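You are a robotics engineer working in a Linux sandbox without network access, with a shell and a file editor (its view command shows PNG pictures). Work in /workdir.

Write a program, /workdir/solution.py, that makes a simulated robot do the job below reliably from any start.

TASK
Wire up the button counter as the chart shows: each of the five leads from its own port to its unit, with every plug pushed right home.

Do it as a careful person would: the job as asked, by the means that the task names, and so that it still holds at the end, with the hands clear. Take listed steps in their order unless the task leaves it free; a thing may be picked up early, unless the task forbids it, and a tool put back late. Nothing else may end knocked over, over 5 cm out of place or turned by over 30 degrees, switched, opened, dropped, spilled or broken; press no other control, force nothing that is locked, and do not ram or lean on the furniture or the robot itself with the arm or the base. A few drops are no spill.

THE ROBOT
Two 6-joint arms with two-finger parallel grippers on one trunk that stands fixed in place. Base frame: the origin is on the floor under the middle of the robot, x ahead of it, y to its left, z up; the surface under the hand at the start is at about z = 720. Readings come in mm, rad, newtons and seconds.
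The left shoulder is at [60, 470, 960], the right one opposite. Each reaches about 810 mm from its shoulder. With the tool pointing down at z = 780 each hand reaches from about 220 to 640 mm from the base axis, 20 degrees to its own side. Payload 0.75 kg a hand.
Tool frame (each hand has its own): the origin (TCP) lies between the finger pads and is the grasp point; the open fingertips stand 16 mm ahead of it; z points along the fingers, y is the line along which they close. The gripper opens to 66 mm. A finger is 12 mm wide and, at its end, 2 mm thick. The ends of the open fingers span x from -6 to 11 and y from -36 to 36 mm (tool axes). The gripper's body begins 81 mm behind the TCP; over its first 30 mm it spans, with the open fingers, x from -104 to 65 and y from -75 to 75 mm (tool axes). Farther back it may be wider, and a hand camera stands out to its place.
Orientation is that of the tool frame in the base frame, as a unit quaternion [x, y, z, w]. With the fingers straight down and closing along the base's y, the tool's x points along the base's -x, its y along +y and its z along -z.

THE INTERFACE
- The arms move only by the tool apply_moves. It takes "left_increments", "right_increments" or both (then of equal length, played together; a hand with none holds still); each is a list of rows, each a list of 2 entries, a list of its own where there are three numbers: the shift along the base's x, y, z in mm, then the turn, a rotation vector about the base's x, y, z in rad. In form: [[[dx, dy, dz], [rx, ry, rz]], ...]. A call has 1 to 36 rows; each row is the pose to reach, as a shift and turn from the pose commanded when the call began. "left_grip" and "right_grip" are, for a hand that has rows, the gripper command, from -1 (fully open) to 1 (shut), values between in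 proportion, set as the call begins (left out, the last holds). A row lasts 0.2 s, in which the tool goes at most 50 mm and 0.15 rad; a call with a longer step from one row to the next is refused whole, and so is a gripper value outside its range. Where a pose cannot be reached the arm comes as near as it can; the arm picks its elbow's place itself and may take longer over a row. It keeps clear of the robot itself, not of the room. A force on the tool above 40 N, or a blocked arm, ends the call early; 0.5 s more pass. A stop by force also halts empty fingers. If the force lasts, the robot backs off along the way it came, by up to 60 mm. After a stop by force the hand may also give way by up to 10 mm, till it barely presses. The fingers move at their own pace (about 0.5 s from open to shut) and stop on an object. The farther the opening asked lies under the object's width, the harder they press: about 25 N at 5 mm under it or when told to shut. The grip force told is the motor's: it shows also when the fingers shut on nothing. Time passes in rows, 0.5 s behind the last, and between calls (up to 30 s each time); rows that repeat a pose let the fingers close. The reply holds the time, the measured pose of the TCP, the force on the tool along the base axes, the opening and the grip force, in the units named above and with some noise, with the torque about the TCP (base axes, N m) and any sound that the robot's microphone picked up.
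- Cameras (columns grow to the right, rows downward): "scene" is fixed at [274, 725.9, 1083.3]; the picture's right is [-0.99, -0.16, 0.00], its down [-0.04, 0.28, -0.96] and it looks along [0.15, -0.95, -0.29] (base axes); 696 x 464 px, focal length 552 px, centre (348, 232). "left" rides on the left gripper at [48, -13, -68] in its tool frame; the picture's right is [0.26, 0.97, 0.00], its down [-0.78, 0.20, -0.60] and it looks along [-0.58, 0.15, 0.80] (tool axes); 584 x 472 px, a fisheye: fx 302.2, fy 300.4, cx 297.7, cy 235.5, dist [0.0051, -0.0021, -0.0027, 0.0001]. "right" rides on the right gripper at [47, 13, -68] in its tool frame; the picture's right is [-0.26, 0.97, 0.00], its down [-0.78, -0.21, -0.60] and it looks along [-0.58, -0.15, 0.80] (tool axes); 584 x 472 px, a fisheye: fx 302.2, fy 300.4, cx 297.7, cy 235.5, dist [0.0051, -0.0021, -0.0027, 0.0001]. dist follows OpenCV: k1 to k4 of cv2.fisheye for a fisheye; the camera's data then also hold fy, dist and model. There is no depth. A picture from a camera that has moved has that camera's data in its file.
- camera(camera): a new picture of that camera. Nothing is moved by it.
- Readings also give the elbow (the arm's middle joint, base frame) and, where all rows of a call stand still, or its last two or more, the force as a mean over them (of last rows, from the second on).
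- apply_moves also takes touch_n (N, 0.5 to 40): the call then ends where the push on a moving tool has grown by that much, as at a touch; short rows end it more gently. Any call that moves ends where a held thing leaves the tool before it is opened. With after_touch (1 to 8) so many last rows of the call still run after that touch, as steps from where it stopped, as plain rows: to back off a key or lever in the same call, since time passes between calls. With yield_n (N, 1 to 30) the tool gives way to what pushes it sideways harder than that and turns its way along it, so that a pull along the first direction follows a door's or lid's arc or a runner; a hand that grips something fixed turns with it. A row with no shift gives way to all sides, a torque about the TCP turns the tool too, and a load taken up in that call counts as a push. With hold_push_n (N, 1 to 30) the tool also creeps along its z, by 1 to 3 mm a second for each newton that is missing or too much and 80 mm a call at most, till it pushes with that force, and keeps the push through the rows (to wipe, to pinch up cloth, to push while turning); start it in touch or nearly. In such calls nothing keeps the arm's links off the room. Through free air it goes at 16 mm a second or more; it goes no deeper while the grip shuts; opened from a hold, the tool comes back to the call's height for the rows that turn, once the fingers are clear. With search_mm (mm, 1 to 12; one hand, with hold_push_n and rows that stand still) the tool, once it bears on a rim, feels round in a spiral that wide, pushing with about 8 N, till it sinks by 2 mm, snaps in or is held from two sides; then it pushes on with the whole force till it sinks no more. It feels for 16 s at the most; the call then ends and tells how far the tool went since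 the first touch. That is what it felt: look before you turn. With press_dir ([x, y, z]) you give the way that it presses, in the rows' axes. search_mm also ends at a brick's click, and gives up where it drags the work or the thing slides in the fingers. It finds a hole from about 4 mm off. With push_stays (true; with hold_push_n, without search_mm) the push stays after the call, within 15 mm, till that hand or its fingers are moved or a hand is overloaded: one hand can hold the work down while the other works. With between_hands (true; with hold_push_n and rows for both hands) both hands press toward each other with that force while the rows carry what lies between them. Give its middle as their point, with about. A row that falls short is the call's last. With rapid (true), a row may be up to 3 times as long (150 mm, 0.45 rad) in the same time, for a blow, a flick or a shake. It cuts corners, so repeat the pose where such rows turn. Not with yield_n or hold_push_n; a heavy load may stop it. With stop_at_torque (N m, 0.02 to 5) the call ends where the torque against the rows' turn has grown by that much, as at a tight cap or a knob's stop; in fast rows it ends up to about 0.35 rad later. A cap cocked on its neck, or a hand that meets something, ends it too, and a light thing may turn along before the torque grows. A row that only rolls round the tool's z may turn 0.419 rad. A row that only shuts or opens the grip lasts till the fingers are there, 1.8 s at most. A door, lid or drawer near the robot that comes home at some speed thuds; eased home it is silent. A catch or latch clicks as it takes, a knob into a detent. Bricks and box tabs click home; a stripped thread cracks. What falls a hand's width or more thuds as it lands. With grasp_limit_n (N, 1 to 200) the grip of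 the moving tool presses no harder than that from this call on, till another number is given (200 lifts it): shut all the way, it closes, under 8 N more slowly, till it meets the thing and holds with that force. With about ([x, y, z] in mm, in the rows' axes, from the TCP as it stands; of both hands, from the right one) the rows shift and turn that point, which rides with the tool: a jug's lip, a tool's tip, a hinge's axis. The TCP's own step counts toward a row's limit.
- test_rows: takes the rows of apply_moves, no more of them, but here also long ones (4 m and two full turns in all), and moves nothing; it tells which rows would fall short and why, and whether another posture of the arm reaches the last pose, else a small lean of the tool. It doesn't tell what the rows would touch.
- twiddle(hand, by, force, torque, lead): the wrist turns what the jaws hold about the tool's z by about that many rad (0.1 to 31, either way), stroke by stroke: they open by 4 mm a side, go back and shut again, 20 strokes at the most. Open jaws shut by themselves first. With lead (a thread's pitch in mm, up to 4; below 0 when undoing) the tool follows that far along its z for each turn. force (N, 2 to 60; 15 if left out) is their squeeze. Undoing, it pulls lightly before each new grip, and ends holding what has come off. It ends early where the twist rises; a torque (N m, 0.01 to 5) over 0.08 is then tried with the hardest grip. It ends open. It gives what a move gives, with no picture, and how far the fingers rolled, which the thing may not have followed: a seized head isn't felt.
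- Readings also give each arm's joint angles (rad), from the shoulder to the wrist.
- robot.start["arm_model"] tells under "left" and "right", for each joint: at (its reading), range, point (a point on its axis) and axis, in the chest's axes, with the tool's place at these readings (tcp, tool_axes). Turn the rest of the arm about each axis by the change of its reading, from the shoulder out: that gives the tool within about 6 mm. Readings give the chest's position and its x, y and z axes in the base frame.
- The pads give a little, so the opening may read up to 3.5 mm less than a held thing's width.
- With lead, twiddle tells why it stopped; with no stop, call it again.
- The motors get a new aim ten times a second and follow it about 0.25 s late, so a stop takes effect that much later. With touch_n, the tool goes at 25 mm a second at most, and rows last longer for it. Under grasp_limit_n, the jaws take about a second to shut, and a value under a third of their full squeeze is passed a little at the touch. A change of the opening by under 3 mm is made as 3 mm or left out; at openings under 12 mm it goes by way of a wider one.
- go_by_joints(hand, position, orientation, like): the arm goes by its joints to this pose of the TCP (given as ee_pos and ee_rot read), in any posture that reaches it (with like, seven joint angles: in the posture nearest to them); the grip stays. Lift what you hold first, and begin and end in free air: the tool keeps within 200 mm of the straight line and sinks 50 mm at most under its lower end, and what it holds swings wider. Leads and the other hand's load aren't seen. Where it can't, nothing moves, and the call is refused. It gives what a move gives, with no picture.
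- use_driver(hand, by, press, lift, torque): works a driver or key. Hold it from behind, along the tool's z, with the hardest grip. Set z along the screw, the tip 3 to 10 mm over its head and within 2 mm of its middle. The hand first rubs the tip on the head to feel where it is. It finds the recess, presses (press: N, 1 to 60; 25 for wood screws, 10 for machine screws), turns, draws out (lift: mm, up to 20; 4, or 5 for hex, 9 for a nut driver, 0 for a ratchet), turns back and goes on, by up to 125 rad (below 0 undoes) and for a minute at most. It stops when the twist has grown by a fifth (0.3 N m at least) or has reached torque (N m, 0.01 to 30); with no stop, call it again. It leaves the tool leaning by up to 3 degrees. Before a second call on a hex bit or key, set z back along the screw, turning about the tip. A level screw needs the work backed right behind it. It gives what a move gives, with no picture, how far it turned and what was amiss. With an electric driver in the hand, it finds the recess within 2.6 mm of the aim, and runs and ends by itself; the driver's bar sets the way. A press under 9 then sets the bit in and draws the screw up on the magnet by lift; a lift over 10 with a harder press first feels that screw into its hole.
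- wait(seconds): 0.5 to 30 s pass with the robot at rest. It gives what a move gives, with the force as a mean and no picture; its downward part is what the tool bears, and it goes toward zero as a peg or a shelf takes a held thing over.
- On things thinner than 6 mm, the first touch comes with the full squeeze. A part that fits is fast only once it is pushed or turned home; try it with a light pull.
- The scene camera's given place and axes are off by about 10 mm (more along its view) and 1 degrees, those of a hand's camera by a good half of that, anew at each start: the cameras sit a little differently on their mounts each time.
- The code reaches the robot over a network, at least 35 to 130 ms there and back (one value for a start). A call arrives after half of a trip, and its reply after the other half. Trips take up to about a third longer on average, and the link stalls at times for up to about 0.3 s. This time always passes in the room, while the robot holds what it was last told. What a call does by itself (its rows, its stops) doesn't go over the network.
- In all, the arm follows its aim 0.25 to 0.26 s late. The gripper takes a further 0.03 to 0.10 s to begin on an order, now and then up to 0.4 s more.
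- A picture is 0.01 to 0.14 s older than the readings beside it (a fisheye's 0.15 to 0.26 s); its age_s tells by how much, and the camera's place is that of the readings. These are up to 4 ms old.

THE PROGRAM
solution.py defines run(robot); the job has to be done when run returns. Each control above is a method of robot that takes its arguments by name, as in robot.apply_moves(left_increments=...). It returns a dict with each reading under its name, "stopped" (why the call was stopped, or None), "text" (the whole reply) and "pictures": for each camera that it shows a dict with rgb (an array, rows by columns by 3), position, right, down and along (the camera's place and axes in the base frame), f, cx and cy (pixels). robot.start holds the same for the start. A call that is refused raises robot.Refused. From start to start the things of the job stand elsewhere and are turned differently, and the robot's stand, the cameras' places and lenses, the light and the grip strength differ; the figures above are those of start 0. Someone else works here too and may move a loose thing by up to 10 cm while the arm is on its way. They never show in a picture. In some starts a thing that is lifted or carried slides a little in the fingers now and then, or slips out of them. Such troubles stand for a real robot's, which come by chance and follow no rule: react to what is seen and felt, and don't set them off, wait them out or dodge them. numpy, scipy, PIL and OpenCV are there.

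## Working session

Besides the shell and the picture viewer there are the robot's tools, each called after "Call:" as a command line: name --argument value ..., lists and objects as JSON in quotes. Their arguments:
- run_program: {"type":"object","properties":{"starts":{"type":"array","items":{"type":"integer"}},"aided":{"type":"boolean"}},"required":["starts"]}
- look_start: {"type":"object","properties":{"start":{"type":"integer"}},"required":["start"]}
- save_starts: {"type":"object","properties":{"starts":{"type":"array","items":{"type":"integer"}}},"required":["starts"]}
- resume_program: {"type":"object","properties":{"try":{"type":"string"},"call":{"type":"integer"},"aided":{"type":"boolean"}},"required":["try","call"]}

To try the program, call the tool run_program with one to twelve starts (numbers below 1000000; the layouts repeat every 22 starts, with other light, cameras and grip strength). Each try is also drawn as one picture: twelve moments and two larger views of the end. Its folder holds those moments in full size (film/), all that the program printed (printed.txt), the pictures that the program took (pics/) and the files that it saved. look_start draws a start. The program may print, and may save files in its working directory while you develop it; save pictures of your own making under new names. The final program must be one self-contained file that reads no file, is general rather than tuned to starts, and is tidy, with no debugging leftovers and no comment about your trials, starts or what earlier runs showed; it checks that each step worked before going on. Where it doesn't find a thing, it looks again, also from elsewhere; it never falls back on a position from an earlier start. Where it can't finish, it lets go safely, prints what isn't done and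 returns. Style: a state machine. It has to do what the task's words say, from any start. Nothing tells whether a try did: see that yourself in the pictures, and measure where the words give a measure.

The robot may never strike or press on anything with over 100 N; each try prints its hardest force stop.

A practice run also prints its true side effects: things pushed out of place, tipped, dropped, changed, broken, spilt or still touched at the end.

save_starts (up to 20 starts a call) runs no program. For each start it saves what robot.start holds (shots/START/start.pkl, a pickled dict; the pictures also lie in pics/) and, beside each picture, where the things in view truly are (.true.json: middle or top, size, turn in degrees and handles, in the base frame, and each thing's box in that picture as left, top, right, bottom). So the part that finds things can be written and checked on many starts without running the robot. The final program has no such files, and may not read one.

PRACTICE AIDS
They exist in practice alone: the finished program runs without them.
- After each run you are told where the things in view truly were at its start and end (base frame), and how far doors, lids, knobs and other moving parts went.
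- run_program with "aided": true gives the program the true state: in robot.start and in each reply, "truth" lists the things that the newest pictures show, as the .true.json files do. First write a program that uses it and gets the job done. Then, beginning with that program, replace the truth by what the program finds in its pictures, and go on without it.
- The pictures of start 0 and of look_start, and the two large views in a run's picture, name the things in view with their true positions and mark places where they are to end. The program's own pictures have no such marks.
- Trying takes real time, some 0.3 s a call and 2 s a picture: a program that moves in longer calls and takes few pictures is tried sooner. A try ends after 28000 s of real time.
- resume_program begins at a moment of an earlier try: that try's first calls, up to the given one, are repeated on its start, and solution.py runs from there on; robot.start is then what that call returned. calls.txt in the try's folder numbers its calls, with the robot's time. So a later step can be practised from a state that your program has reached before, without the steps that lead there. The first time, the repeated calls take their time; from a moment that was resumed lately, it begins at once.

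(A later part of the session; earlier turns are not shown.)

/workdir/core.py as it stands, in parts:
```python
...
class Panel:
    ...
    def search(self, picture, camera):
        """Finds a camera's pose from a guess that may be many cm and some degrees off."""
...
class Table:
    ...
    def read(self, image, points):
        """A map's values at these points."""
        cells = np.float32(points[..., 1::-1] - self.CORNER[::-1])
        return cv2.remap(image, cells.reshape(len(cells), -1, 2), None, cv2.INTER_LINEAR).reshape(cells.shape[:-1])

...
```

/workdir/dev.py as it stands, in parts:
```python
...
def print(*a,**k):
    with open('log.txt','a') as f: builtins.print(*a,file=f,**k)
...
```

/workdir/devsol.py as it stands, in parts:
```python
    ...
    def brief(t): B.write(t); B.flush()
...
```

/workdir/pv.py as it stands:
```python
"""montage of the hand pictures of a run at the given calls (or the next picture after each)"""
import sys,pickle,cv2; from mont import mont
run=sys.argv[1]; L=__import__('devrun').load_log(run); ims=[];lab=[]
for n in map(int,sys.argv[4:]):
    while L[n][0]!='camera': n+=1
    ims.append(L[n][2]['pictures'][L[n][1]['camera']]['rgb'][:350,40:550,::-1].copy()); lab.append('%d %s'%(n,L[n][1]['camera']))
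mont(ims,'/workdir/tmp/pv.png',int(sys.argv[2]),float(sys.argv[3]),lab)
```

Call:
run_program --starts '[10,11,12,15,16,18,19,20,21]' --aided true

```text
start 10: the program ran to its end; ended at 2390 s after 1494 calls; force stops 0; side effects: none; picture: runs/026_start10/film.png
truly, at the start (base frame, mm): blue lead middle [395.0, 4.0, 722.0]; blue plug middle [412.0, 190.0, 726.0], turned -5.0 degrees; blue plug middle [377.0, -181.0, 726.0], turned 175.0 degrees; red lead middle [268.0, 30.0, 723.0]; red plug middle [235.0, 302.0, 726.0], turned 8.0 degrees; red plug middle [276.0, -242.0, 726.0], turned 171.0 degrees; black lead middle [299.0, -180.0, 724.0]; black plug middle [274.0, 120.0, 726.0], turned 9.0 degrees; black plug middle [341.0, -480.0, 726.0], turned -173.0 degrees; green lead middle [323.0, -82.0, 722.0]; green plug middle [357.0, 158.0, 726.0], turned -7.0 degrees; green plug middle [291.0, -323.0, 726.0], turned 179.0 degrees; yellow lead middle [407.0, -203.0, 722.0]; yellow plug middle [442.0, -31.0, 726.0], turned -12.0 degrees; yellow plug middle [371.0, -375.0, 726.0], turned 168.0 degrees; new sieve middle [337.0, 440.0, 733.0], turned -90.0 degrees
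truly, at the end (base frame, mm): blue lead middle [387.0, 89.0, 742.0]; blue plug middle [483.0, 145.0, 766.0], turned -90.0 degrees; blue plug middle [483.0, 30.0, 766.0], turned -90.0 degrees; red lead middle [398.0, 98.0, 742.0]; red plug middle [491.0, 295.0, 766.0], turned -90.0 degrees; red plug middle [491.0, -10.0, 766.0], turned -90.0 degrees; black lead middle [399.0, -186.0, 745.0]; black plug middle [481.0, -50.0, 766.0], turned -90.0 degrees; black plug middle [480.0, -424.0, 766.0], turned -93.0 degrees; green lead middle [381.0, -171.0, 744.0]; green plug middle [480.0, -90.0, 767.0], turned -90.0 degrees; green plug middle [480.0, -318.0, 766.0], turned -90.0 degrees; yellow lead middle [391.0, -181.0, 746.0]; yellow plug middle [483.0, -130.0, 766.0], turned -90.0 degrees; yellow plug middle [483.0, -218.0, 766.0], turned -90.0 degrees; new sieve middle [337.0, 440.0, 733.0], turned -90.0 degrees
All five leads are plugged in.

start 11: the program ran to its end; ended at 918 s after 618 calls; force stops 0; side effects: none; picture: runs/026_start11/film.png
truly, at the start (base frame, mm): blue lead middle [459.0, 96.0, 722.0]; blue plug middle [488.0, 280.0, 726.0], turned -9.0 degrees; blue plug middle [430.0, -88.0, 726.0], turned 171.0 degrees; red lead middle [380.0, -22.0, 723.0]; red plug middle [421.0, 248.0, 726.0], turned -6.0 degrees; red plug middle [344.0, -291.0, 726.0], turned -177.0 degrees; black lead middle [313.0, -73.0, 722.0]; black plug middle [297.0, 230.0, 726.0], turned 3.0 degrees; black plug middle [329.0, -377.0, 726.0], turned -177.0 degrees; green lead middle [388.0, -121.0, 722.0]; green plug middle [369.0, 121.0, 726.0], turned 1.0 degrees; green plug middle [409.0, -362.0, 726.0], turned -178.0 degrees; yellow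 lead middle [490.0, -196.0, 722.0]; yellow plug middle [504.0, -21.0, 726.0], turned -5.0 degrees; yellow plug middle [475.0, -372.0, 726.0], turned 175.0 degrees; new sieve middle [387.0, 390.0, 733.0], turned -90.0 degrees
truly, at the end (base frame, mm): blue lead middle [434.0, 39.0, 746.0]; blue plug middle [533.0, 95.0, 766.0], turned -90.0 degrees; blue plug middle [533.0, -20.0, 766.0], turned -90.0 degrees; red lead middle [449.0, 48.0, 740.0]; red plug middle [541.0, 245.0, 766.0], turned -156.0 degrees; black lead middle [407.0, -277.0, 737.0]; black plug middle [530.0, -475.0, 767.0], turned -90.0 degrees; green lead middle [416.0, -238.0, 740.0]; green plug middle [530.0, -368.0, 766.0], turned -91.0 degrees; yellow lead middle [437.0, -222.0, 750.0]; new sieve middle [387.0, 390.0, 733.0], turned -90.0 degrees; red sieve middle [457.0, 600.0, 822.0], turned -90.0 degrees; cracked sieve middle [457.0, 600.0, 801.0], turned -90.0 degrees; blue sieve middle [457.0, 600.0, 780.0], turned -90.0 degrees; green sieve middle [457.0, 600.0, 759.0], turned -90.0 degrees; grader base middle [457.0, 600.0, 795.0], turned -90.0 degrees
All five leads are plugged in.

start 12: the program ran to its end; ended at 942 s after 618 calls; force stops 0; side effects: none; picture: runs/026_start12/film.png
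truly, at the start (base frame, mm): blue lead middle [460.0, 49.0, 722.0]; blue plug middle [460.0, 235.0, 726.0], turned 0.0 degrees; blue plug middle [459.0, -137.0, 726.0], turned 179.0 degrees; red lead middle [369.0, -75.0, 723.0]; red plug middle [332.0, 188.0, 726.0], turned -11.0 degrees; red plug middle [404.0, -340.0, 726.0], turned 175.0 degrees; black lead middle [357.0, -106.0, 722.0]; black plug middle [384.0, 197.0, 726.0], turned -5.0 degrees; black plug middle [329.0, -408.0, 726.0], turned 175.0 degrees; green lead middle [465.0, -198.0, 722.0]; green plug middle [512.0, 41.0, 726.0], turned -11.0 degrees; green plug middle [418.0, -437.0, 726.0], turned 169.0 degrees; yellow lead middle [503.0, -217.0, 722.0]; yellow plug middle [504.0, -41.0, 726.0], turned -2.0 degrees; yellow plug middle [503.0, -393.0, 726.0], turned -180.0 degrees
truly, at the end (base frame, mm): blue lead middle [457.0, -5.0, 749.0]; blue plug middle [533.0, 94.0, 766.0], turned -89.0 degrees; blue plug middle [533.0, -21.0, 766.0], turned -88.0 degrees; red lead middle [432.0, 71.0, 741.0]; red plug middle [541.0, 245.0, 766.0], turned -90.0 degrees; red plug middle [541.0, -60.0, 766.0], turned -90.0 degrees; black lead middle [404.0, -285.0, 735.0]; black plug middle [530.0, -100.0, 766.0], turned -90.0 degrees; black plug middle [530.0, -475.0, 766.0], turned -90.0 degrees; green lead middle [458.0, -203.0, 742.0]; green plug middle [530.0, -140.0, 767.0], turned -90.0 degrees; green plug middle [530.0, -368.0, 766.0], turned -91.0 degrees; yellow lead middle [438.0, -219.0, 744.0]; yellow plug middle [533.0, -180.0, 766.0], turned -90.0 degrees; yellow plug middle [533.0, -268.0, 766.0], turned -90.0 degrees; new sieve middle [387.0, 390.0, 733.0], turned -90.0 degrees
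All five leads are plugged in.

start 15: the program ran to its end; ended at 738 s after 458 calls; force stops 0; side effects: none; picture: runs/026_start15/film.png
truly, at the start (base frame, mm): blue lead middle [441.0, -26.0, 724.0]; blue plug middle [440.0, 160.0, 726.0], turned -1.0 degrees; blue plug middle [447.0, -212.0, 727.0], turned -177.0 degrees; red lead middle [452.0, -42.0, 722.0]; red plug middle [472.0, 231.0, 726.0], turned -4.0 degrees; red plug middle [409.0, -311.0, 726.0], turned 164.0 degrees; black lead middle [357.0, -205.0, 722.0]; black plug middle [383.0, 98.0, 726.0], turned -5.0 degrees; black plug middle [332.0, -508.0, 726.0], turned 175.0 degrees; green lead middle [433.0, -295.0, 722.0]; green plug middle [415.0, -52.0, 726.0], turned 3.0 degrees; green plug middle [456.0, -537.0, 726.0], turned -175.0 degrees; yellow lead middle [487.0, -237.0, 722.0]; yellow plug middle [484.0, -61.0, 726.0], turned 1.0 degrees; yellow plug middle [490.0, -413.0, 726.0], turned -179.0 degrees; new sieve middle [387.0, 340.0, 733.0], turned -90.0 degrees
truly, at the end (base frame, mm): blue lead middle [464.0, -58.0, 749.0]; blue plug middle [533.0, 45.0, 766.0], turned -89.0 degrees; blue plug middle [533.0, -71.0, 766.0], turned -89.0 degrees; red lead middle [461.0, -2.0, 741.0]; red plug middle [541.0, 195.0, 766.0], turned -90.0 degrees; red plug middle [541.0, -110.0, 766.0], turned -89.0 degrees; black lead middle [419.0, -317.0, 735.0]; black plug middle [531.0, -150.0, 766.0], turned -90.0 degrees; black plug middle [530.0, -525.0, 765.0], turned -90.0 degrees; green lead middle [446.0, -253.0, 743.0]; green plug middle [530.0, -190.0, 765.0], turned -90.0 degrees; green plug middle [530.0, -418.0, 766.0], turned -91.0 degrees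; yellow lead middle [486.0, -215.0, 756.0]; yellow plug middle [533.0, -230.0, 766.0], turned -91.0 degrees; yellow plug middle [533.0, -318.0, 766.0], turned 88.0 degrees; new sieve middle [387.0, 340.0, 733.0], turned -90.0 degrees
All five leads are plugged in.

start 16: the program ran to its end; ended at 820 s after 515 calls; force stops 0; side effects: none; picture: runs/026_start16/film.png
truly, at the start (base frame, mm): blue lead middle [459.0, 15.0, 722.0]; blue plug middle [461.0, 201.0, 726.0], turned -1.0 degrees; blue plug middle [456.0, -171.0, 726.0], turned 179.0 degrees; red lead middle [370.0, -29.0, 724.0]; red plug middle [326.0, 241.0, 726.0], turned 12.0 degrees; red plug middle [427.0, -296.0, 727.0], turned -162.0 degrees; black lead middle [307.0, -169.0, 722.0]; black plug middle [298.0, 135.0, 726.0], turned 2.0 degrees; black plug middle [315.0, -473.0, 726.0], turned -178.0 degrees; green lead middle [463.0, -233.0, 722.0]; green plug middle [504.0, 7.0, 726.0], turned -10.0 degrees; green plug middle [416.0, -472.0, 726.0], turned 170.0 degrees; yellow lead middle [422.0, -220.0, 722.0]; yellow plug middle [421.0, -45.0, 726.0], turned 10.0 degrees; yellow plug middle [418.0, -395.0, 726.0], turned -175.0 degrees; new sieve middle [387.0, 390.0, 733.0], turned -90.0 degrees
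truly, at the end (base frame, mm): blue lead middle [447.0, 10.0, 743.0]; blue plug middle [533.0, 95.0, 766.0], turned -90.0 degrees; blue plug middle [533.0, -21.0, 766.0], turned -89.0 degrees; red lead middle [419.0, 90.0, 738.0]; red plug middle [541.0, 245.0, 766.0], turned -90.0 degrees; black lead middle [431.0, -249.0, 743.0]; black plug middle [530.0, -474.0, 765.0], turned -92.0 degrees; green lead middle [414.0, -256.0, 741.0]; green plug middle [530.0, -140.0, 767.0], turned -90.0 degrees; green plug middle [530.0, -368.0, 766.0], turned -89.0 degrees; yellow lead middle [440.0, -231.0, 744.0]; yellow plug middle [533.0, -180.0, 766.0], turned -90.0 degrees; new sieve middle [387.0, 390.0, 733.0], turned -90.0 degrees; red sieve middle [457.0, 600.0, 822.0], turned -90.0 degrees; cracked sieve middle [457.0, 600.0, 801.0], turned -90.0 degrees; blue sieve middle [457.0, 600.0, 780.0], turned -90.0 degrees
All five leads are plugged in.

start 18: the program ran to its end; ended at 1723 s after 1132 calls; force stops 3, the hardest at 42 N; side effects: none; picture: runs/026_start18/film.png
truly, at the start (base frame, mm): blue lead middle [506.0, 5.0, 722.0]; blue plug middle [507.0, 191.0, 726.0], turned 0.0 degrees; blue plug middle [509.0, -181.0, 726.0], turned -180.0 degrees; red lead middle [330.0, -12.0, 722.0]; red plug middle [302.0, 261.0, 726.0], turned 6.0 degrees; red plug middle [356.0, -285.0, 726.0], turned -176.0 degrees; black lead middle [365.0, -214.0, 722.0]; black plug middle [362.0, 90.0, 726.0], turned 0.0 degrees; black plug middle [367.0, -518.0, 726.0], turned -180.0 degrees; green lead middle [467.0, -154.0, 722.0]; green plug middle [467.0, 87.0, 726.0], turned 9.0 degrees; green plug middle [433.0, -394.0, 726.0], turned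 174.0 degrees; yellow lead middle [447.0, -113.0, 724.0]; yellow plug middle [408.0, 59.0, 726.0], turned 13.0 degrees; yellow plug middle [494.0, -282.0, 726.0], turned -162.0 degrees
truly, at the end (base frame, mm): blue lead middle [487.0, -24.0, 763.0]; blue plug middle [533.0, 95.0, 766.0], turned -90.0 degrees; blue plug middle [533.0, -21.0, 766.0], turned -89.0 degrees; red lead middle [452.0, 51.0, 747.0]; red plug middle [541.0, 245.0, 766.0], turned -90.0 degrees; red plug middle [541.0, -60.0, 766.0], turned -90.0 degrees; black lead middle [415.0, -286.0, 746.0]; black plug middle [530.0, -100.0, 766.0], turned -91.0 degrees; black plug middle [530.0, -475.0, 765.0], turned -90.0 degrees; green lead middle [460.0, -201.0, 758.0]; green plug middle [374.0, -181.0, 730.0], turned -135.0 degrees; green plug middle [530.0, -367.0, 766.0], turned -92.0 degrees; yellow lead middle [438.0, -228.0, 758.0]; new sieve middle [387.0, 390.0, 733.0], turned -90.0 degrees; clamp nut middle [457.0, 600.0, 869.0], turned -90.0 degrees; grader lid middle [457.0, 600.0, 844.0], turned -90.0 degrees
Not pushed home: green lead at PRINT

start 19: the program ran to its end; ended at 689 s after 451 calls; force stops 0; side effects: none; picture: runs/026_start19/film.png
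truly, at the start (base frame, mm): blue lead middle [424.0, 39.0, 724.0]; blue plug middle [459.0, 222.0, 726.0], turned -9.0 degrees; blue plug middle [379.0, -141.0, 726.0], turned 164.0 degrees; red lead middle [328.0, -90.0, 723.0]; red plug middle [348.0, 181.0, 726.0], turned -5.0 degrees; red plug middle [272.0, -356.0, 726.0], turned 169.0 degrees; black lead middle [317.0, -179.0, 722.0]; black plug middle [274.0, 121.0, 726.0], turned 8.0 degrees; black plug middle [358.0, -479.0, 726.0], turned -172.0 degrees; green lead middle [413.0, -164.0, 723.0]; green plug middle [449.0, 76.0, 726.0], turned -7.0 degrees; green plug middle [372.0, -404.0, 726.0], turned 171.0 degrees; yellow lead middle [426.0, -158.0, 722.0]; yellow plug middle [409.0, 17.0, 726.0], turned 7.0 degrees; yellow plug middle [427.0, -334.0, 726.0], turned 178.0 degrees; new sieve middle [337.0, 390.0, 733.0], turned -90.0 degrees
truly, at the end (base frame, mm): blue lead middle [384.0, 40.0, 746.0]; blue plug middle [483.0, 95.0, 766.0], turned -90.0 degrees; blue plug middle [483.0, -20.0, 766.0], turned -90.0 degrees; red lead middle [418.0, 37.0, 749.0]; red plug middle [491.0, 245.0, 766.0], turned -89.0 degrees; red plug middle [491.0, -60.0, 766.0], turned -90.0 degrees; black lead middle [354.0, -297.0, 735.0]; black plug middle [480.0, -475.0, 766.0], turned -90.0 degrees; green lead middle [383.0, -233.0, 738.0]; green plug middle [480.0, -368.0, 766.0], turned -90.0 degrees; yellow lead middle [417.0, -185.0, 743.0]; yellow plug middle [483.0, -180.0, 766.0], turned 90.0 degrees; new sieve middle [337.0, 390.0, 733.0], turned -90.0 degrees; cracked sieve middle [407.0, 600.0, 801.0], turned -90.0 degrees; blue sieve middle [407.0, 600.0, 780.0], turned -90.0 degrees; green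 sieve middle [407.0, 600.0, 759.0], turned -90.0 degrees
All five leads are plugged in.

start 20: the program ran to its end; ended at 2365 s after 1505 calls; force stops 2, the hardest at 40 N; side effects: none; picture: runs/026_start20/film.png
truly, at the start (base frame, mm): blue lead middle [472.0, 73.0, 722.0]; blue plug middle [489.0, 258.0, 726.0], turned -4.0 degrees; blue plug middle [433.0, -108.0, 726.0], turned 159.0 degrees; red lead middle [414.0, -1.0, 722.0]; red plug middle [398.0, 272.0, 726.0], turned 4.0 degrees; red plug middle [405.0, -274.0, 726.0], turned 172.0 degrees; black lead middle [322.0, -154.0, 722.0]; black plug middle [305.0, 149.0, 726.0], turned 3.0 degrees; black plug middle [340.0, -457.0, 726.0], turned -177.0 degrees; green lead middle [469.0, -131.0, 722.0]; green plug middle [510.0, 109.0, 726.0], turned -10.0 degrees; green plug middle [422.0, -370.0, 726.0], turned 168.0 degrees; yellow lead middle [469.0, -118.0, 724.0]; yellow plug middle [454.0, 57.0, 726.0], turned 1.0 degrees; yellow plug middle [470.0, -294.0, 726.0], turned -177.0 degrees
truly, at the end (base frame, mm): blue lead middle [464.0, 45.0, 746.0]; blue plug middle [533.0, 145.0, 766.0], turned -90.0 degrees; blue plug middle [533.0, 30.0, 766.0], turned -89.0 degrees; red lead middle [462.0, 84.0, 749.0]; red plug middle [527.0, 294.0, 766.0], turned 94.0 degrees; red plug middle [541.0, -10.0, 766.0], turned -90.0 degrees; black lead middle [426.0, -240.0, 736.0]; black plug middle [531.0, -50.0, 766.0], turned -91.0 degrees; black plug middle [531.0, -425.0, 766.0], turned -90.0 degrees; green lead middle [467.0, -153.0, 742.0]; green plug middle [530.0, -90.0, 766.0], turned -90.0 degrees; green plug middle [530.0, -318.0, 766.0], turned -91.0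 degrees; yellow lead middle [461.0, -137.0, 743.0]; new sieve middle [387.0, 440.0, 733.0], turned -90.0 degrees; clamp nut middle [457.0, 650.0, 869.0], turned -90.0 degrees; grader lid middle [457.0, 650.0, 844.0], turned -90.0 degrees
Not pushed home: red lead at bowl feeder

start 21: the program ran to its end; ended at 841 s after 557 calls; force stops 0; side effects: none; picture: runs/026_start21/film.png
truly, at the start (base frame, mm): blue lead middle [455.0, 75.0, 722.0]; blue plug middle [462.0, 261.0, 726.0], turned -2.0 degrees; blue plug middle [448.0, -110.0, 726.0], turned 178.0 degrees; red lead middle [309.0, -25.0, 722.0]; red plug middle [291.0, 248.0, 726.0], turned 4.0 degrees; red plug middle [328.0, -299.0, 726.0], turned -176.0 degrees; black lead middle [363.0, -194.0, 723.0]; black plug middle [406.0, 103.0, 726.0], turned 1.0 degrees; black plug middle [322.0, -494.0, 726.0], turned 173.0 degrees; green lead middle [403.0, -62.0, 723.0]; green plug middle [379.0, 179.0, 726.0], turned 8.0 degrees; green plug middle [401.0, -304.0, 726.0], turned 172.0 degrees; yellow lead middle [444.0, -213.0, 725.0]; yellow plug middle [467.0, -39.0, 726.0], turned -7.0 degrees; yellow plug middle [426.0, -389.0, 726.0], turned 175.0 degrees; new sieve middle [387.0, 390.0, 733.0], turned -90.0 degrees
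truly, at the end (base frame, mm): blue lead middle [435.0, 36.0, 743.0]; blue plug middle [533.0, 95.0, 766.0], turned -90.0 degrees; blue plug middle [533.0, -20.0, 766.0], turned -90.0 degrees; red lead middle [434.0, 63.0, 738.0]; red plug middle [541.0, 245.0, 766.0], turned -90.0 degrees; red plug middle [541.0, -60.0, 766.0], turned -90.0 degrees; black lead middle [402.0, -282.0, 737.0]; black plug middle [531.0, -100.0, 766.0], turned -90.0 degrees; black plug middle [531.0, -475.0, 766.0], turned -90.0 degrees; green lead middle [468.0, -198.0, 747.0]; green plug middle [530.0, -140.0, 767.0], turned -89.0 degrees; green plug middle [530.0, -367.0, 767.0], turned -92.0 degrees; yellow lead middle [439.0, -221.0, 750.0]; yellow plug middle [533.0, -268.0, 766.0], turned -90.0 degrees; new sieve middle [387.0, 390.0, 733.0], turned -90.0 degrees; blue sieve middle [457.0, 600.0, 780.0], turned -90.0 degrees
All five leads are plugged in.
```

```bash
cd /workdir && cat > brief.py <<'E'
"""the unusual lines of each run's brief"""
import sys,re
for d in sys.argv[1:]:
    print('==',d)
    for l in open(d+'/brief.txt').read().split('\n'):
        l=re.sub(r'( i)+','',l); l=re.sub(r'( \d+:-?\d+){4,}( \d+:-?\d+\*)',r' ..\2',l); l=re.sub(r' gap(-?0\.\d|-1\.\d)/(-0.3|0.2|0.7)',' g',l)
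        if re.search('SET_|PUT_|BACK|FAIL|RES|REC|<|END|Err|None',l.replace('INSPECT-FAIL','')): print(l.replace('INSPECT-FAIL','IF')[:330])
E
python3 brief.py runs/026_start{18,20}
```

```text
== runs/026_start18
  35 yel(-139,157,103) r(15,26,-10,0,0.7)>START: w11.9 SET_DOWN
 170 red(-212,-84,-88) r(50,18,0,0,-0.3) move: w2.6 SET_DOWN
 335 blu(-40,289,89) l(20,18,-18,0,0.7)>light g: w13.3 h.80 SET_DOWN
 399 gre(-91,137,72) r(15,34) move: w15.7 SET_DOWN
 420 gre(-170,116,93) r(15,18)>PRINT: w19.4 SET_DOWN
 439 gre(-185,120,96) r(15,18)>PRINT: w19.4 SET_DOWN
 458 gre(-194,114,104) r(15,18)>PRINT: w19.1 SET_DOWN
 477 gre(-187,120,96) r(15,18)>PRINT: w19.4 SET_DOWN
 496 gre(-185,119,96) r(15,18)>PRINT: w19.4 SET_DOWN
 515 gre(-185,121,96) r(15,18)>PRINT: w19.4 SET_DOWN
 535 gre(-188,115,98) r(15,18) move: w19.1 SET_DOWN
 554 gre(-185,120,95) r(15,18)>PRINT: w19.4 SET_DOWN
 613 gre(-173,109,83) r(11,18)>PRINT: w19.4 SET_DOWN
 632 gre(-197,88,103) r(15,18)>PRINT: w19.1 SET_DOWN
 649 gre(-202,82,110) r(15,18)>PRINT: w19.1 SET_DOWN
 666 gre(-221,68,126) r(15,18)>PRINT: w19.1 SET_DOWN
 685 gre(-216,54,121) r(15,18)>PRINT: w19.1 SET_DOWN
 703 gre(-197,57,116) r(15,18)>PRINT: w19.1 SET_DOWN
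 720 gre(-220,22,145) r(11,18) move: w19.4 SET_DOWN
 739 gre(-216,-6,137) r(15,18)>PRINT: w19.4 SET_DOWN
 756 gre(-194,33,110) r(15,18)>PRINT: w19.1 SET_DOWN
 775 gre(-212,-14,146)? r(50,4,0,0,-0.3)s110 move: w2.3 <788 force> SET_DOWN PUT_BACK
 794 gre(-114,-72,173) r(15,4,0,0,5.2) move: w11.0 SET_DOWN
 811 gre(-171,-16,100) r(15,18)>PRINT: w11.0 SET_DOWN
 830 gre(-193,-40,115)? r(50,4,0,0,-0.3)s109 move: w2.6 <843 force> SET_DOWN PUT_BACK CHOOSE-FAIL CHOOSE-FAIL CHOOSE-FAIL CHOOSE-FAIL CHOOSE-FAIL
 885 check g gap1.1/1.2 w16.2 RESEAT 10:9 13:9 13:9 gap1.7/0.2 CHOOSE-FAIL CHOOSE-FAIL CHOOSE-FAIL CHOOSE-FAIL CHOOSE-FAIL
 936 check g g g g g w11.9 RESEAT 10:17 13:17 13:17 g CHOOSE-FAIL
 965 gre(-88,-133,-172)? r(50,18,0,180,-0.3)s44 move: w2.0 SET_DOWN
 988 gre(-180,-80,-162) r(15,18,10,0,0.7)>PRINT: w11.0 <1001 force> SET_DOWN PUT_BACK
1008 gre(-174,-82,137) r(15,18)>PRINT: APPROACH-FAIL CHOOSE-FAIL CHOOSE-FAIL CHOOSE-FAIL CHOOSE-FAIL
1034 check g gap0.9/1.2 w16.2 RESEAT 10:9 13:10 13:10 g
1053 gre(-177,-77,135) r(15,26)>PRINT: APPROACH-FAIL CHOOSE-FAIL CHOOSE-FAIL
1077 gre(-171,-82,135)? r(170,34,0,180,-0.3)s83 move: APPROACH-FAIL CHOOSE-FAIL
1090 gre(-178,-75,132) r(15,11)>PRINT: APPROACH-FAIL CHOOSE-FAIL
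1102 check g g g g g gap2.3/-0.3 w11.9 RESEAT 10:13 13:13 16:13 16:13 g
END calls 1132 cpu 139 wall 2392 missing ['PRINT']
== runs/026_start20
 185 bla(-205,-440,-81) r(15,18)>battery: w11.8 h.65 4:1 7:2 8:5 10:8* 10:9 gapNone/-0.3
 215 blu(-59,304,85) l(15,18,-10,0,0.7)>light g: w12.2 h.80 SET_DOWN
 268 red(-168,363,115) l(15,18)>bowl fe: w10.8 h.59 4:4 7:5 10:5 13:5 16:5 19:5 22:6 25:7 25:8 <304 force> 25:8! 25:14 BACK_OFF h.50 4:9 10:17 10:18 13:18 16:19 19:20 22:21 25:24 <322 force> 25:24! <323 stoppedn row 9 (left hand): the held t> 25:40! BACK_OFF SET_DOWN RECOVER
 367 blu(-98,-79,-67) r(86,4,0,0,-0.3)s42 move: w2.2 SET_DOWN
 416 gre(-36,136,79) l(15,4,-18,0,0.7) move: w16.8 SET_DOWN
 436 gre(-201,111,103) r(15,34)>PRINT: w16.0 h.83 .. 13:9* 13:9 g CHOOSE-FAIL IF IF
 502 red(-28,369,0)? l(50,18,0,0,-0.3)s109 move: w0.0 GRASP-FAIL CHOOSE-FAIL IF IF IF IF IF IF IF IF IF IF IF IF IF IF IF IF IF IF IF IF IF IF IF IF IF IF IF IF IF IF IF IF IF IF IF IF IF IF IF IF IF IF IF IF IF IF IF IF IF IF IF IF IF IF IF IF IF IF IF IF IF
END calls 1505 cpu 274 wall 2438 missing ['bowl feeder']
```

```bash
cd /workdir && sed -n '/^ 268 choose/,/^ 34[0-9] /p' runs/026_start20/log.txt | cut -c1-200; python3 pv.py 026_start20 4 0.75 270 278 281 283 310 312 330 499; cp tmp/pv.png tmp/pv2.png; sed -n '/^ 399 choose/,/^ 45[0-9] /p' runs/026_start18/log.txt | cut -c1-200; python3 pv.py 026_start18 4 0.75 400 406 414 421 428 434 795 812
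```

```text
 268 choose   -> approach red [-176, 378, -41, 115, 1, 8] 1.85 left (15, 18, 0, 0, 0.7) bowl feeder direct slide [  9. -18.] err [-2.3, 1.4, -1.4, 134.4, 1.2]
 268 approach -> grasp 
      shut 10.8 33.0
 271 grasp    -> lift w 10.8/33 err [-2.6  4.5 -1.  43.6  0. ] roll 0 pads [-16.5   0.   -0.2]
 275 lift     -> present 
      held share 0.59 moved [-1.6  4.5 -3.   4.9 -0.3 -0. ]
 279 present  -> line_up w 10.8/32 err [  2.9   3.2  -3.6 112.8   0.5] roll 0 pads [-15.2  -3.2   2.9]
 281 line_up  -> enter 
      F 4s [4.5 1.2 4.6] err [ 4.2  2.9 -4.2 85.2  0.6] [-6.9  2.   0.6]  
      F 7s [4.9 0.1 2.5] err [ 4.6  2.9 -4.9 72.   1. ] [-18.4   2.6   5.1]  
 294 enter    -> push 
      F 10w [ 4.7 -0.8  1.1] err [  4.4   3.   -4.4 110.    0.1] [-19.2   3.1   1.3]  
      F 13w [ 4.8 -1.  -0. ] err [  4.5   2.7  -4.6 100.    0.9] [-22.9   3.3  -0.1]  
      F 16w [ 5.1 -0.9  0.2] err [  4.8   2.9  -5.4 110.    1. ] [-26.1   3.6   0. ]  
      F 19w [ 5.2 -1.1 -0.8] err [  4.9   2.5  -5.1 112.3   2.3] [-29.2   4.3  -1.6]  
      F 22w [ 5.8 -1.1 -0.2] err [  5.5   2.6  -4.8 127.2   1.9] [-30.6   3.   -2.6]  
      F 25w [ 7.2 -1.5 -0.3] err [  6.9   1.3  -5.1 123.9   1.5] [-34.7   3.8  -2.4]  
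      F 25w [ 8.2 -1.3 -0.1] err [  7.9   2.2  -5.7 138.4   0.9] [-38.2   4.7   0.7]  
      call 304 miss 4.2 [-38.9 337.6  17.6] [0.3 0.  0.2]  stopped in row 3 (left hand): the force on the tool passed its limit at 40 N (th 
      F 25w [ 7.6 -3.3  0.4] err [ 7.3  3.2 -4.  45.4  1.1] [0.3 0.  0.2]  the force on the tool passed i
      call 305 miss 12.2 [-33.4 336.9  27.6] [-38.5   4.5   5.7]   
      F 25w [13.7 -5.6 11.8] err [ 12.4   1.5  -4.8 -91.4 -17.7] [-38.5   4.5   5.7]  
 296 push     -> back_off 
      call 307 miss 11.7 [-56.7 338.6  36.1] [ 4.8 -2.5 -2. ]   
 305 back_off -> present 
      held share 0.50 moved [-0.6 -0.3 -1.3 -6.6  0.4 -0. ]
 307 present  -> line_up w 10.8/32 err [ 10.3   2.9  -4.6 -94.5 -14.4] roll 0 pads [-14.2  -4.6   4.2]
      call 310 miss 9.4 [-70.5 336.8  27.4] [-4.7  1.5  2. ]   
 309 line_up  -> enter 
      call 314 miss 9.4 [-36.8 343.1  22.4] [-4.   1.3  0.6]   
      F 4s [9.3 2.8 4.8] err [ 10.    3.7  -5.3 -93.3 -14. ] [-4.   1.3  0.6]  
 313 enter    -> push 
      F 10w [16.8  3.   3. ] err [ 10.5   3.5  -4.9 -97.5 -13.7] [-13.8   3.1   0.2]  
      F 10w [17.6  2.2  0.7] err [ 11.3   3.7  -6.6 -93.5 -11.7] [-23.    5.5   6.5]  
      F 13w [17.7  2.2 -0.3] err [ 11.4   3.7  -6.6 -93.6 -10.8] [-24.5   4.2   2.2]  
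      F 16w [18.9  2.6 -1.5] err [ 11.6   4.   -6.8 -97.2  -9.8] [-27.4   5.1   0.9]  
      F 19w [19.7  2.7 -1.8] err [  12.4    3.2   -7.3 -101.6   -9.1] [-28.1   4.1  -1.9]  
      F 22w [20.9  2.6 -2. ] err [  13.6    3.1   -6.7 -108.5   -8.2] [-30.7   4.7  -3.2]  
      F 25w [23.6  2.8 -2.7] err [  16.3    3.2   -7.2 -119.4   -8. ] [-32.6   4.   -5.6]  
      call 322 miss 4.2 [-21.3 342.1  15. ] [ 0.1 -1.2  3.6]  stopped in row 5 (left hand): the force on the tool passed its limit at 40 N (th 
      F 25w [24.2  4.  -3.4] err [ 15.9   5.   -6.7 -74.8  -4.7] [ 0.1 -1.2  3.6]  the force on the tool passed i
      call 323 miss 15.5 [ -6.8 345.6  21.1] [-1.4  1.   0.6]  stopped in row 9 (left hand): the held thing left the tool; the commanded pose i 
      F 25w [39.5  3.8  3.9] err [30.2  4.1  4.2 70.8  2. ] [-1.4  1.   0.6]  the held thing left the tool; 
 314 push     -> back_off 
      call 325 miss 12.5 [-57.6 341.9  31.1] [ 4.3 -0.7 -1. ]   
 323 back_off -> present 
 325 present  -> set_down w 0.0/25 err [-20.    0.2  14.3  70.7   0.7] roll 0 pads [-14.2  -4.6   4.2]
 325 set_down -> recover 
 325 recover  -> survey 
 327 survey   -> choose blu(-112,-74,-99) red(-14,359,5)! gre(-35,130,80) yel(-96,96,66)
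 329 choose   -> inspect yellow [-90, 111, -40, 67, 0, 1] 1.61 right (15, 34, 0, 0, 0.7) START direct slide [0. 0.] err [2.1, -0.8, -0.3, 0.6, -0.5]
      call 330 miss 10.7 [-216.2  466.5  179.5] [ 3.9 -1.5  0.1]   
 329 inspect  -> choose 
 332 choose   -> approach yellow [-91, 112, -40, 66, -2, -1] 1.94 right (15, 34, 0, 0, 0.7) START direct slide [0. 0.] err [1.0, 0.4, -1.5, 0.4, -2.5]
 332 approach -> grasp 
      shut 11.8 32.9
 335 grasp    -> lift w 11.8/32 err [ 1.1  0.7  0.   0.1 -0. ] roll 0 pads [-16.3   0.    2. ]
 339 lift     -> present 
      held share 0.78 moved [-0.8  0.4 -0.6  0.1 -0.  -0. ]
 343 present  -> line_up w 11.8/33 err [ 0.5 -0.6 -1.5  0.3  0.2] roll 0 pads [-15.5  -0.4   2.6]
 399 choose   -> approach green [-87, 153, -38, 72, -8, -1] 1.93 right (15, 34, 0, 0, 0.7) PRINT move slide [0. 0.] err [-0.4, 0.4, -0.8, 0.3, -7.5]
 399 approach -> grasp 
      shut 15.7 32.0
 402 grasp    -> lift w 15.7/32 err [ 0.7  0.4 -0.   0.1  0. ] roll 15 pads [-18.7   0.    1.5]
 406 lift     -> set_down 
 410 set_down -> survey 
 416 survey   -> choose blu(-130,272,63) gre(-167,119,94)
 418 choose   -> inspect green [-169, 135, -40, 94, 0, -2] 1.54 right (15, 26, 0, 0, 0.7) PRINT direct slide [0. 0.] err [2.2, 4.9, -5.1, -0.5, -3.3]
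 418 inspect  -> choose 
 420 choose   -> approach green [-172, 132, -37, 93, -2, 14] 1.79 right (15, 18, 0, 0, 0.7) PRINT direct slide [0. 0.] err [-1.0, 1.5, -3.3, -1.8, -5.1]
 420 approach -> grasp 
      shut 19.4 32.1
 423 grasp    -> lift w 19.4/32 err [ 0.2 -0.3 -5.  -1.  -3. ] roll 15 pads [-15.7   0.    0.3]
 427 lift     -> set_down 
 431 set_down -> survey 
 437 survey   -> choose blu(-130,272,63) gre(-185,125,100)
 437 choose   -> inspect green [-188, 141, -39, 100, 0, -3] 1.56 right (20, 18, 0, 0, 0.7) PRINT direct slide [0. 0.] err [-0.4, 5.6, -4.5, 2.5, -3.3]
 437 inspect  -> choose 
 439 choose   -> approach green [-187, 136, -37, 97, -2, 17] 1.78 right (15, 18, 0, 0, 0.7) PRINT direct slide [0. 0.] err [-0.6, 1.1, -3.2, -1.1, -4.5]
 439 approach -> grasp 
      shut 19.4 31.9
 442 grasp    -> lift w 19.4/31 err [-0.2  0.7 -1.3 -1.7 -3. ] roll 15 pads [-16.3   0.    0.6]
 446 lift     -> set_down 
 450 set_down -> survey 
```

View /workdir/tmp/pv2.png

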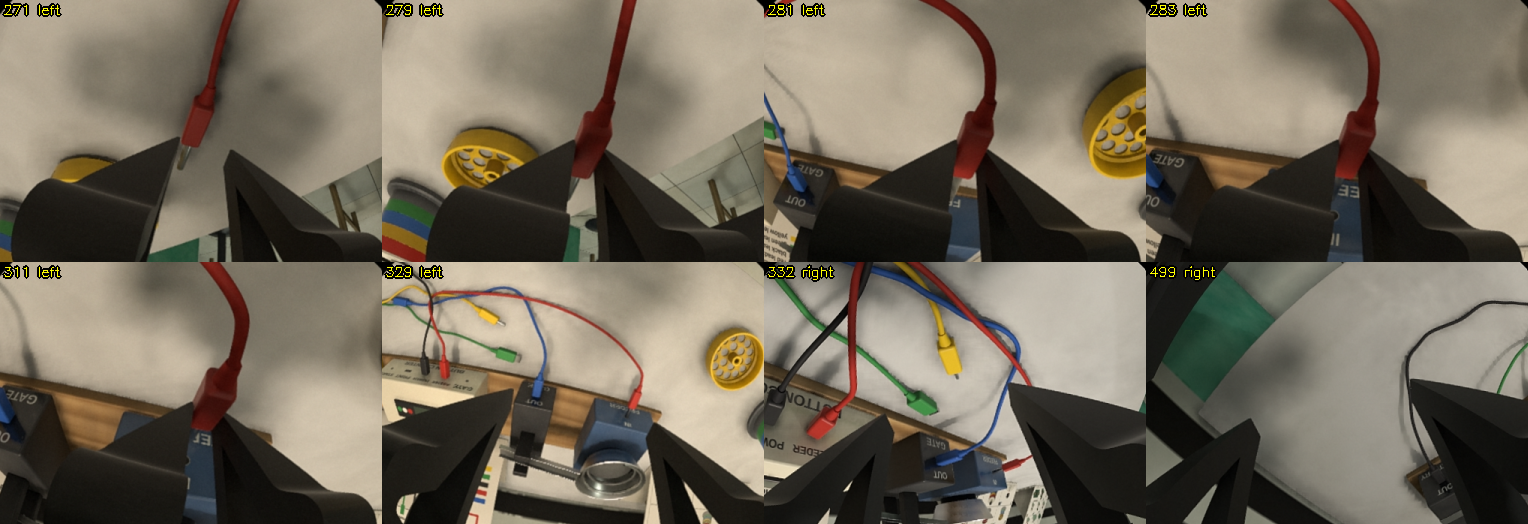

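View /workdir/tmp/pv.png

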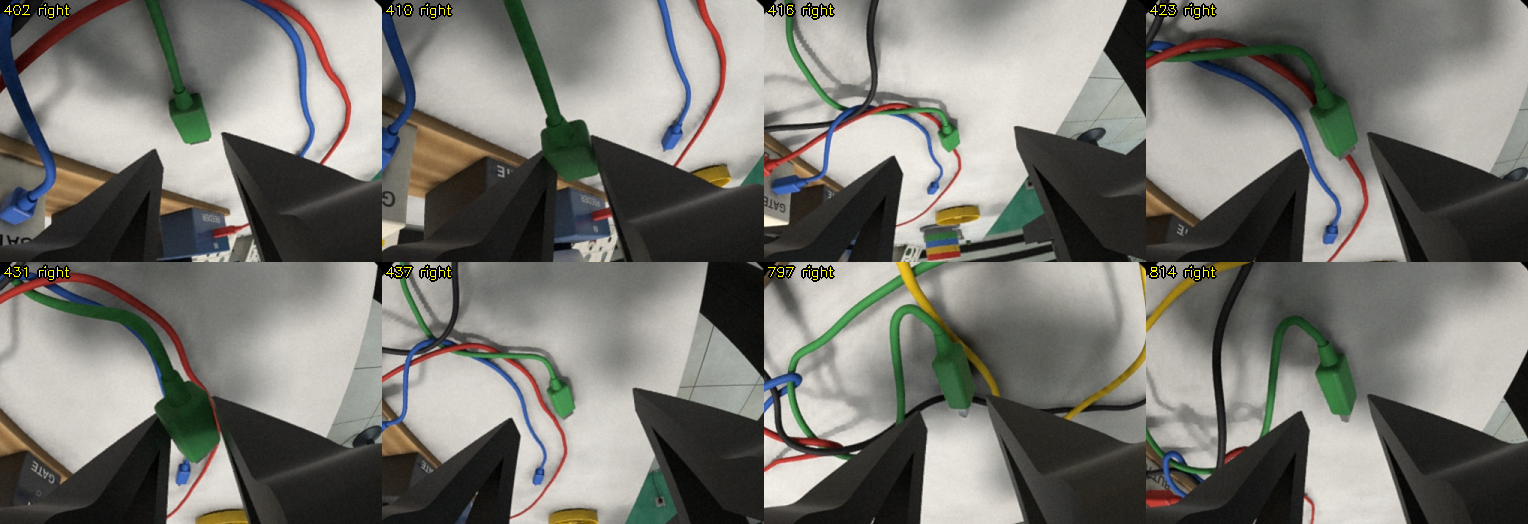

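```bash
cd /workdir && python3 brief.py runs/026_start{10,11,12,15,16,19,21} | cut -c1-200; (python3 dataset.py 026_start18 > tmp/d1.txt 2>&1 & python3 dataset.py 026_start20 > tmp/d2.txt 2>&1; wait); cat tmp/d1.txt tmp/d2.txt | cut -c1-200
```

```text
== runs/026_start10
 273 bla(-213,158,106) l(5,4,10,0,0.7) move: w12.5 SET_DOWN
 332 gre(-197,135,104) r(11,26)>PRINT: w16.0 h.83 4:2 7:3 8:4 11:5 10:6 13:6 16:7 19:7 22:7 25:8 25:9 25:16 <366 stoppedn row 4 (right hand): the held > BACK_OFF SET_DOWN RECOVER
 418 blu(-109,269,27) l(74,18,0,0,-0.3)s59 move: w2.8 SET_DOWN
 436 blu(-163,295,49) l(15,18)>light g: w11.9 h.89 4:3 7:6 10:11 10:15* 10:15 g CHOOSE-FAIL
 478 gre(-28,-26,-10)? r(110,4,0,0,-0.3)s110 move: w1.1 <489 blocked> PUT_BACK IF IF IF IF IF IF IF IF IF IF IF IF IF IF IF IF IF IF IF IF IF IF IF IF IF IF IF IF IF IF IF IF IF IF IF IF IF IF IF IF I
1394 gre(-31,-61,-31)? r(122,4,0,0,-0.3)s110 move: w1.3 SET_DOWN
1459 check g g w16.0 RESEAT 19:9 22:9 22:9 g
END calls 1494 cpu 222 wall 2474 missing []
== runs/026_start11
  69 blu(-116,13,-98) r(15,11)>GATE: w11.8 SET_DOWN
 135 bla(-249,330,93) l(15,18) move: w11.8 SET_DOWN
 242 gre(-178,223,91) r(15,34,-10,0,0.7)>PRINT: w16.1 SET_DOWN
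 270 gre(-203,142,102) r(15,26) move: w15.8 SET_DOWN
 369 gre(-129,-397,-73) r(15,11)>label p: w15.8 h.91 4:0 7:1 8:1 BACK_OFF h.91 4:0 7:1 8:1 BACK_OFF h.93 4:0 7:0 8:0 BACK_OFF h.93 4:0 7:0 8:1 BACK_OFF h.91 4:2 7:3 8:4 11:9* 10:9 g
 583 check g g g g g g g g gap1.5/-0.3 w11.8 RESEAT 13:12 16:12 16:13 gap1.2/-0.3
END calls 618 cpu 66 wall 1167 missing []
== runs/026_start12
 224 yel(-46,61,37)? r(74,18,0,0,-0.3)s110 move: w2.6 SET_DOWN
 308 bla(-179,135,81) r(62,18,0,0,-0.3)s67 move: w2.6 SET_DOWN
 359 gre(-129,-338,-100) r(26,18)s24 move: w15.8 SET_DOWN
 431 gre(-43,127,65) l(11,4,-18,0,0.7) move: w16.6 SET_DOWN
 459 gre(-177,138,101) l(15,4,0,0,5.2) move: w15.8 SET_DOWN
 488 gre(-180,134,101) l(15,4,0,0,5.2) move: w15.8 SET_DOWN
 509 gre(-202,123,110) r(15,18) move: w15.8 DRAPED520 PUT_BACK
 526 gre(-196,127,110) r(15,26) move: w15.8 DRAPED537 PUT_BACK
 543 gre(-182,137,100) l(15,4,0,0,5.2) move: w16.2 SET_DOWN
END calls 618 cpu 72 wall 1214 missing []
== runs/026_start15
 409 check gap1.5/0.7 w11.9 RESEAT 10:10 13:11 13:11 gap1.5/0.7
 424 check g g g g gap3.9/-0.3 w11.9 RESEAT 10:7 13:7 16:7 16:7 g
END calls 458 cpu 46 wall 1081 missing []
== runs/026_start16
 196 yel(-124,49,98) r(86,18,0,0,-0.3)s22 move: w2.6 SET_DOWN
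 220 blu(-93,-89,-81) r(20,26)>GATE: w11.8 h.72 4:3 7:4 8:4 11:4 14:4 10:4 13:4 16:4 19:4 22:4 25:5 25:5 25:6 BACK_OFF h.70 .. 13:16* 13:17 g
 417 gre(-40,108,70) r(98,34,0,0,-0.3)s104 move: w2.4 SET_DOWN
 440 gre(-128,-239,56) r(62,4,0,0,-0.3)s44 move: w2.2 SET_DOWN
END calls 515 cpu 60 wall 1091 missing []
== runs/026_start19
 326 yel(-89,114,79) r(50,18,0,0,-0.3)s43 move: w3.1 SET_DOWN
 377 blu(-51,317,37) l(50,18,0,0,-0.3)s39 move: w3.1 SET_DOWN
END calls 451 cpu 56 wall 923 missing []
== runs/026_start21
 226 gre(-168,280,95) l(50,18,0,0,-0.3)s31 move: w2.6 SET_DOWN
 256 gre(-266,199,126) r(15,18,-10,0,0.7)>PRINT: w16.1 h.76 4:1 7:1 8:1 BACK_OFF h.83 4:1 7:1 8:1 BACK_OFF h.80 4:1 7:1 8:1 BACK_OFF h.89 .. 16:9* 16:10 g
 340 yel(-109,-326,-79) r(50,18,0,0,-0.3) move: w3.1 SET_DOWN
 392 bla(-126,147,79)? r(110,18,0,0,-0.3)s110 move: w2.9 SET_DOWN
 476 blu(-97,348,-115) l(15,4,0,0,5.2) move: w12.0 SET_DOWN
 521 check g g gapNone/-0.3 w12.0 RESEAT 10:17 13:17 13:17 g
END calls 557 cpu 63 wall 1068 missing []
026_start18 194
026_start20 53
```

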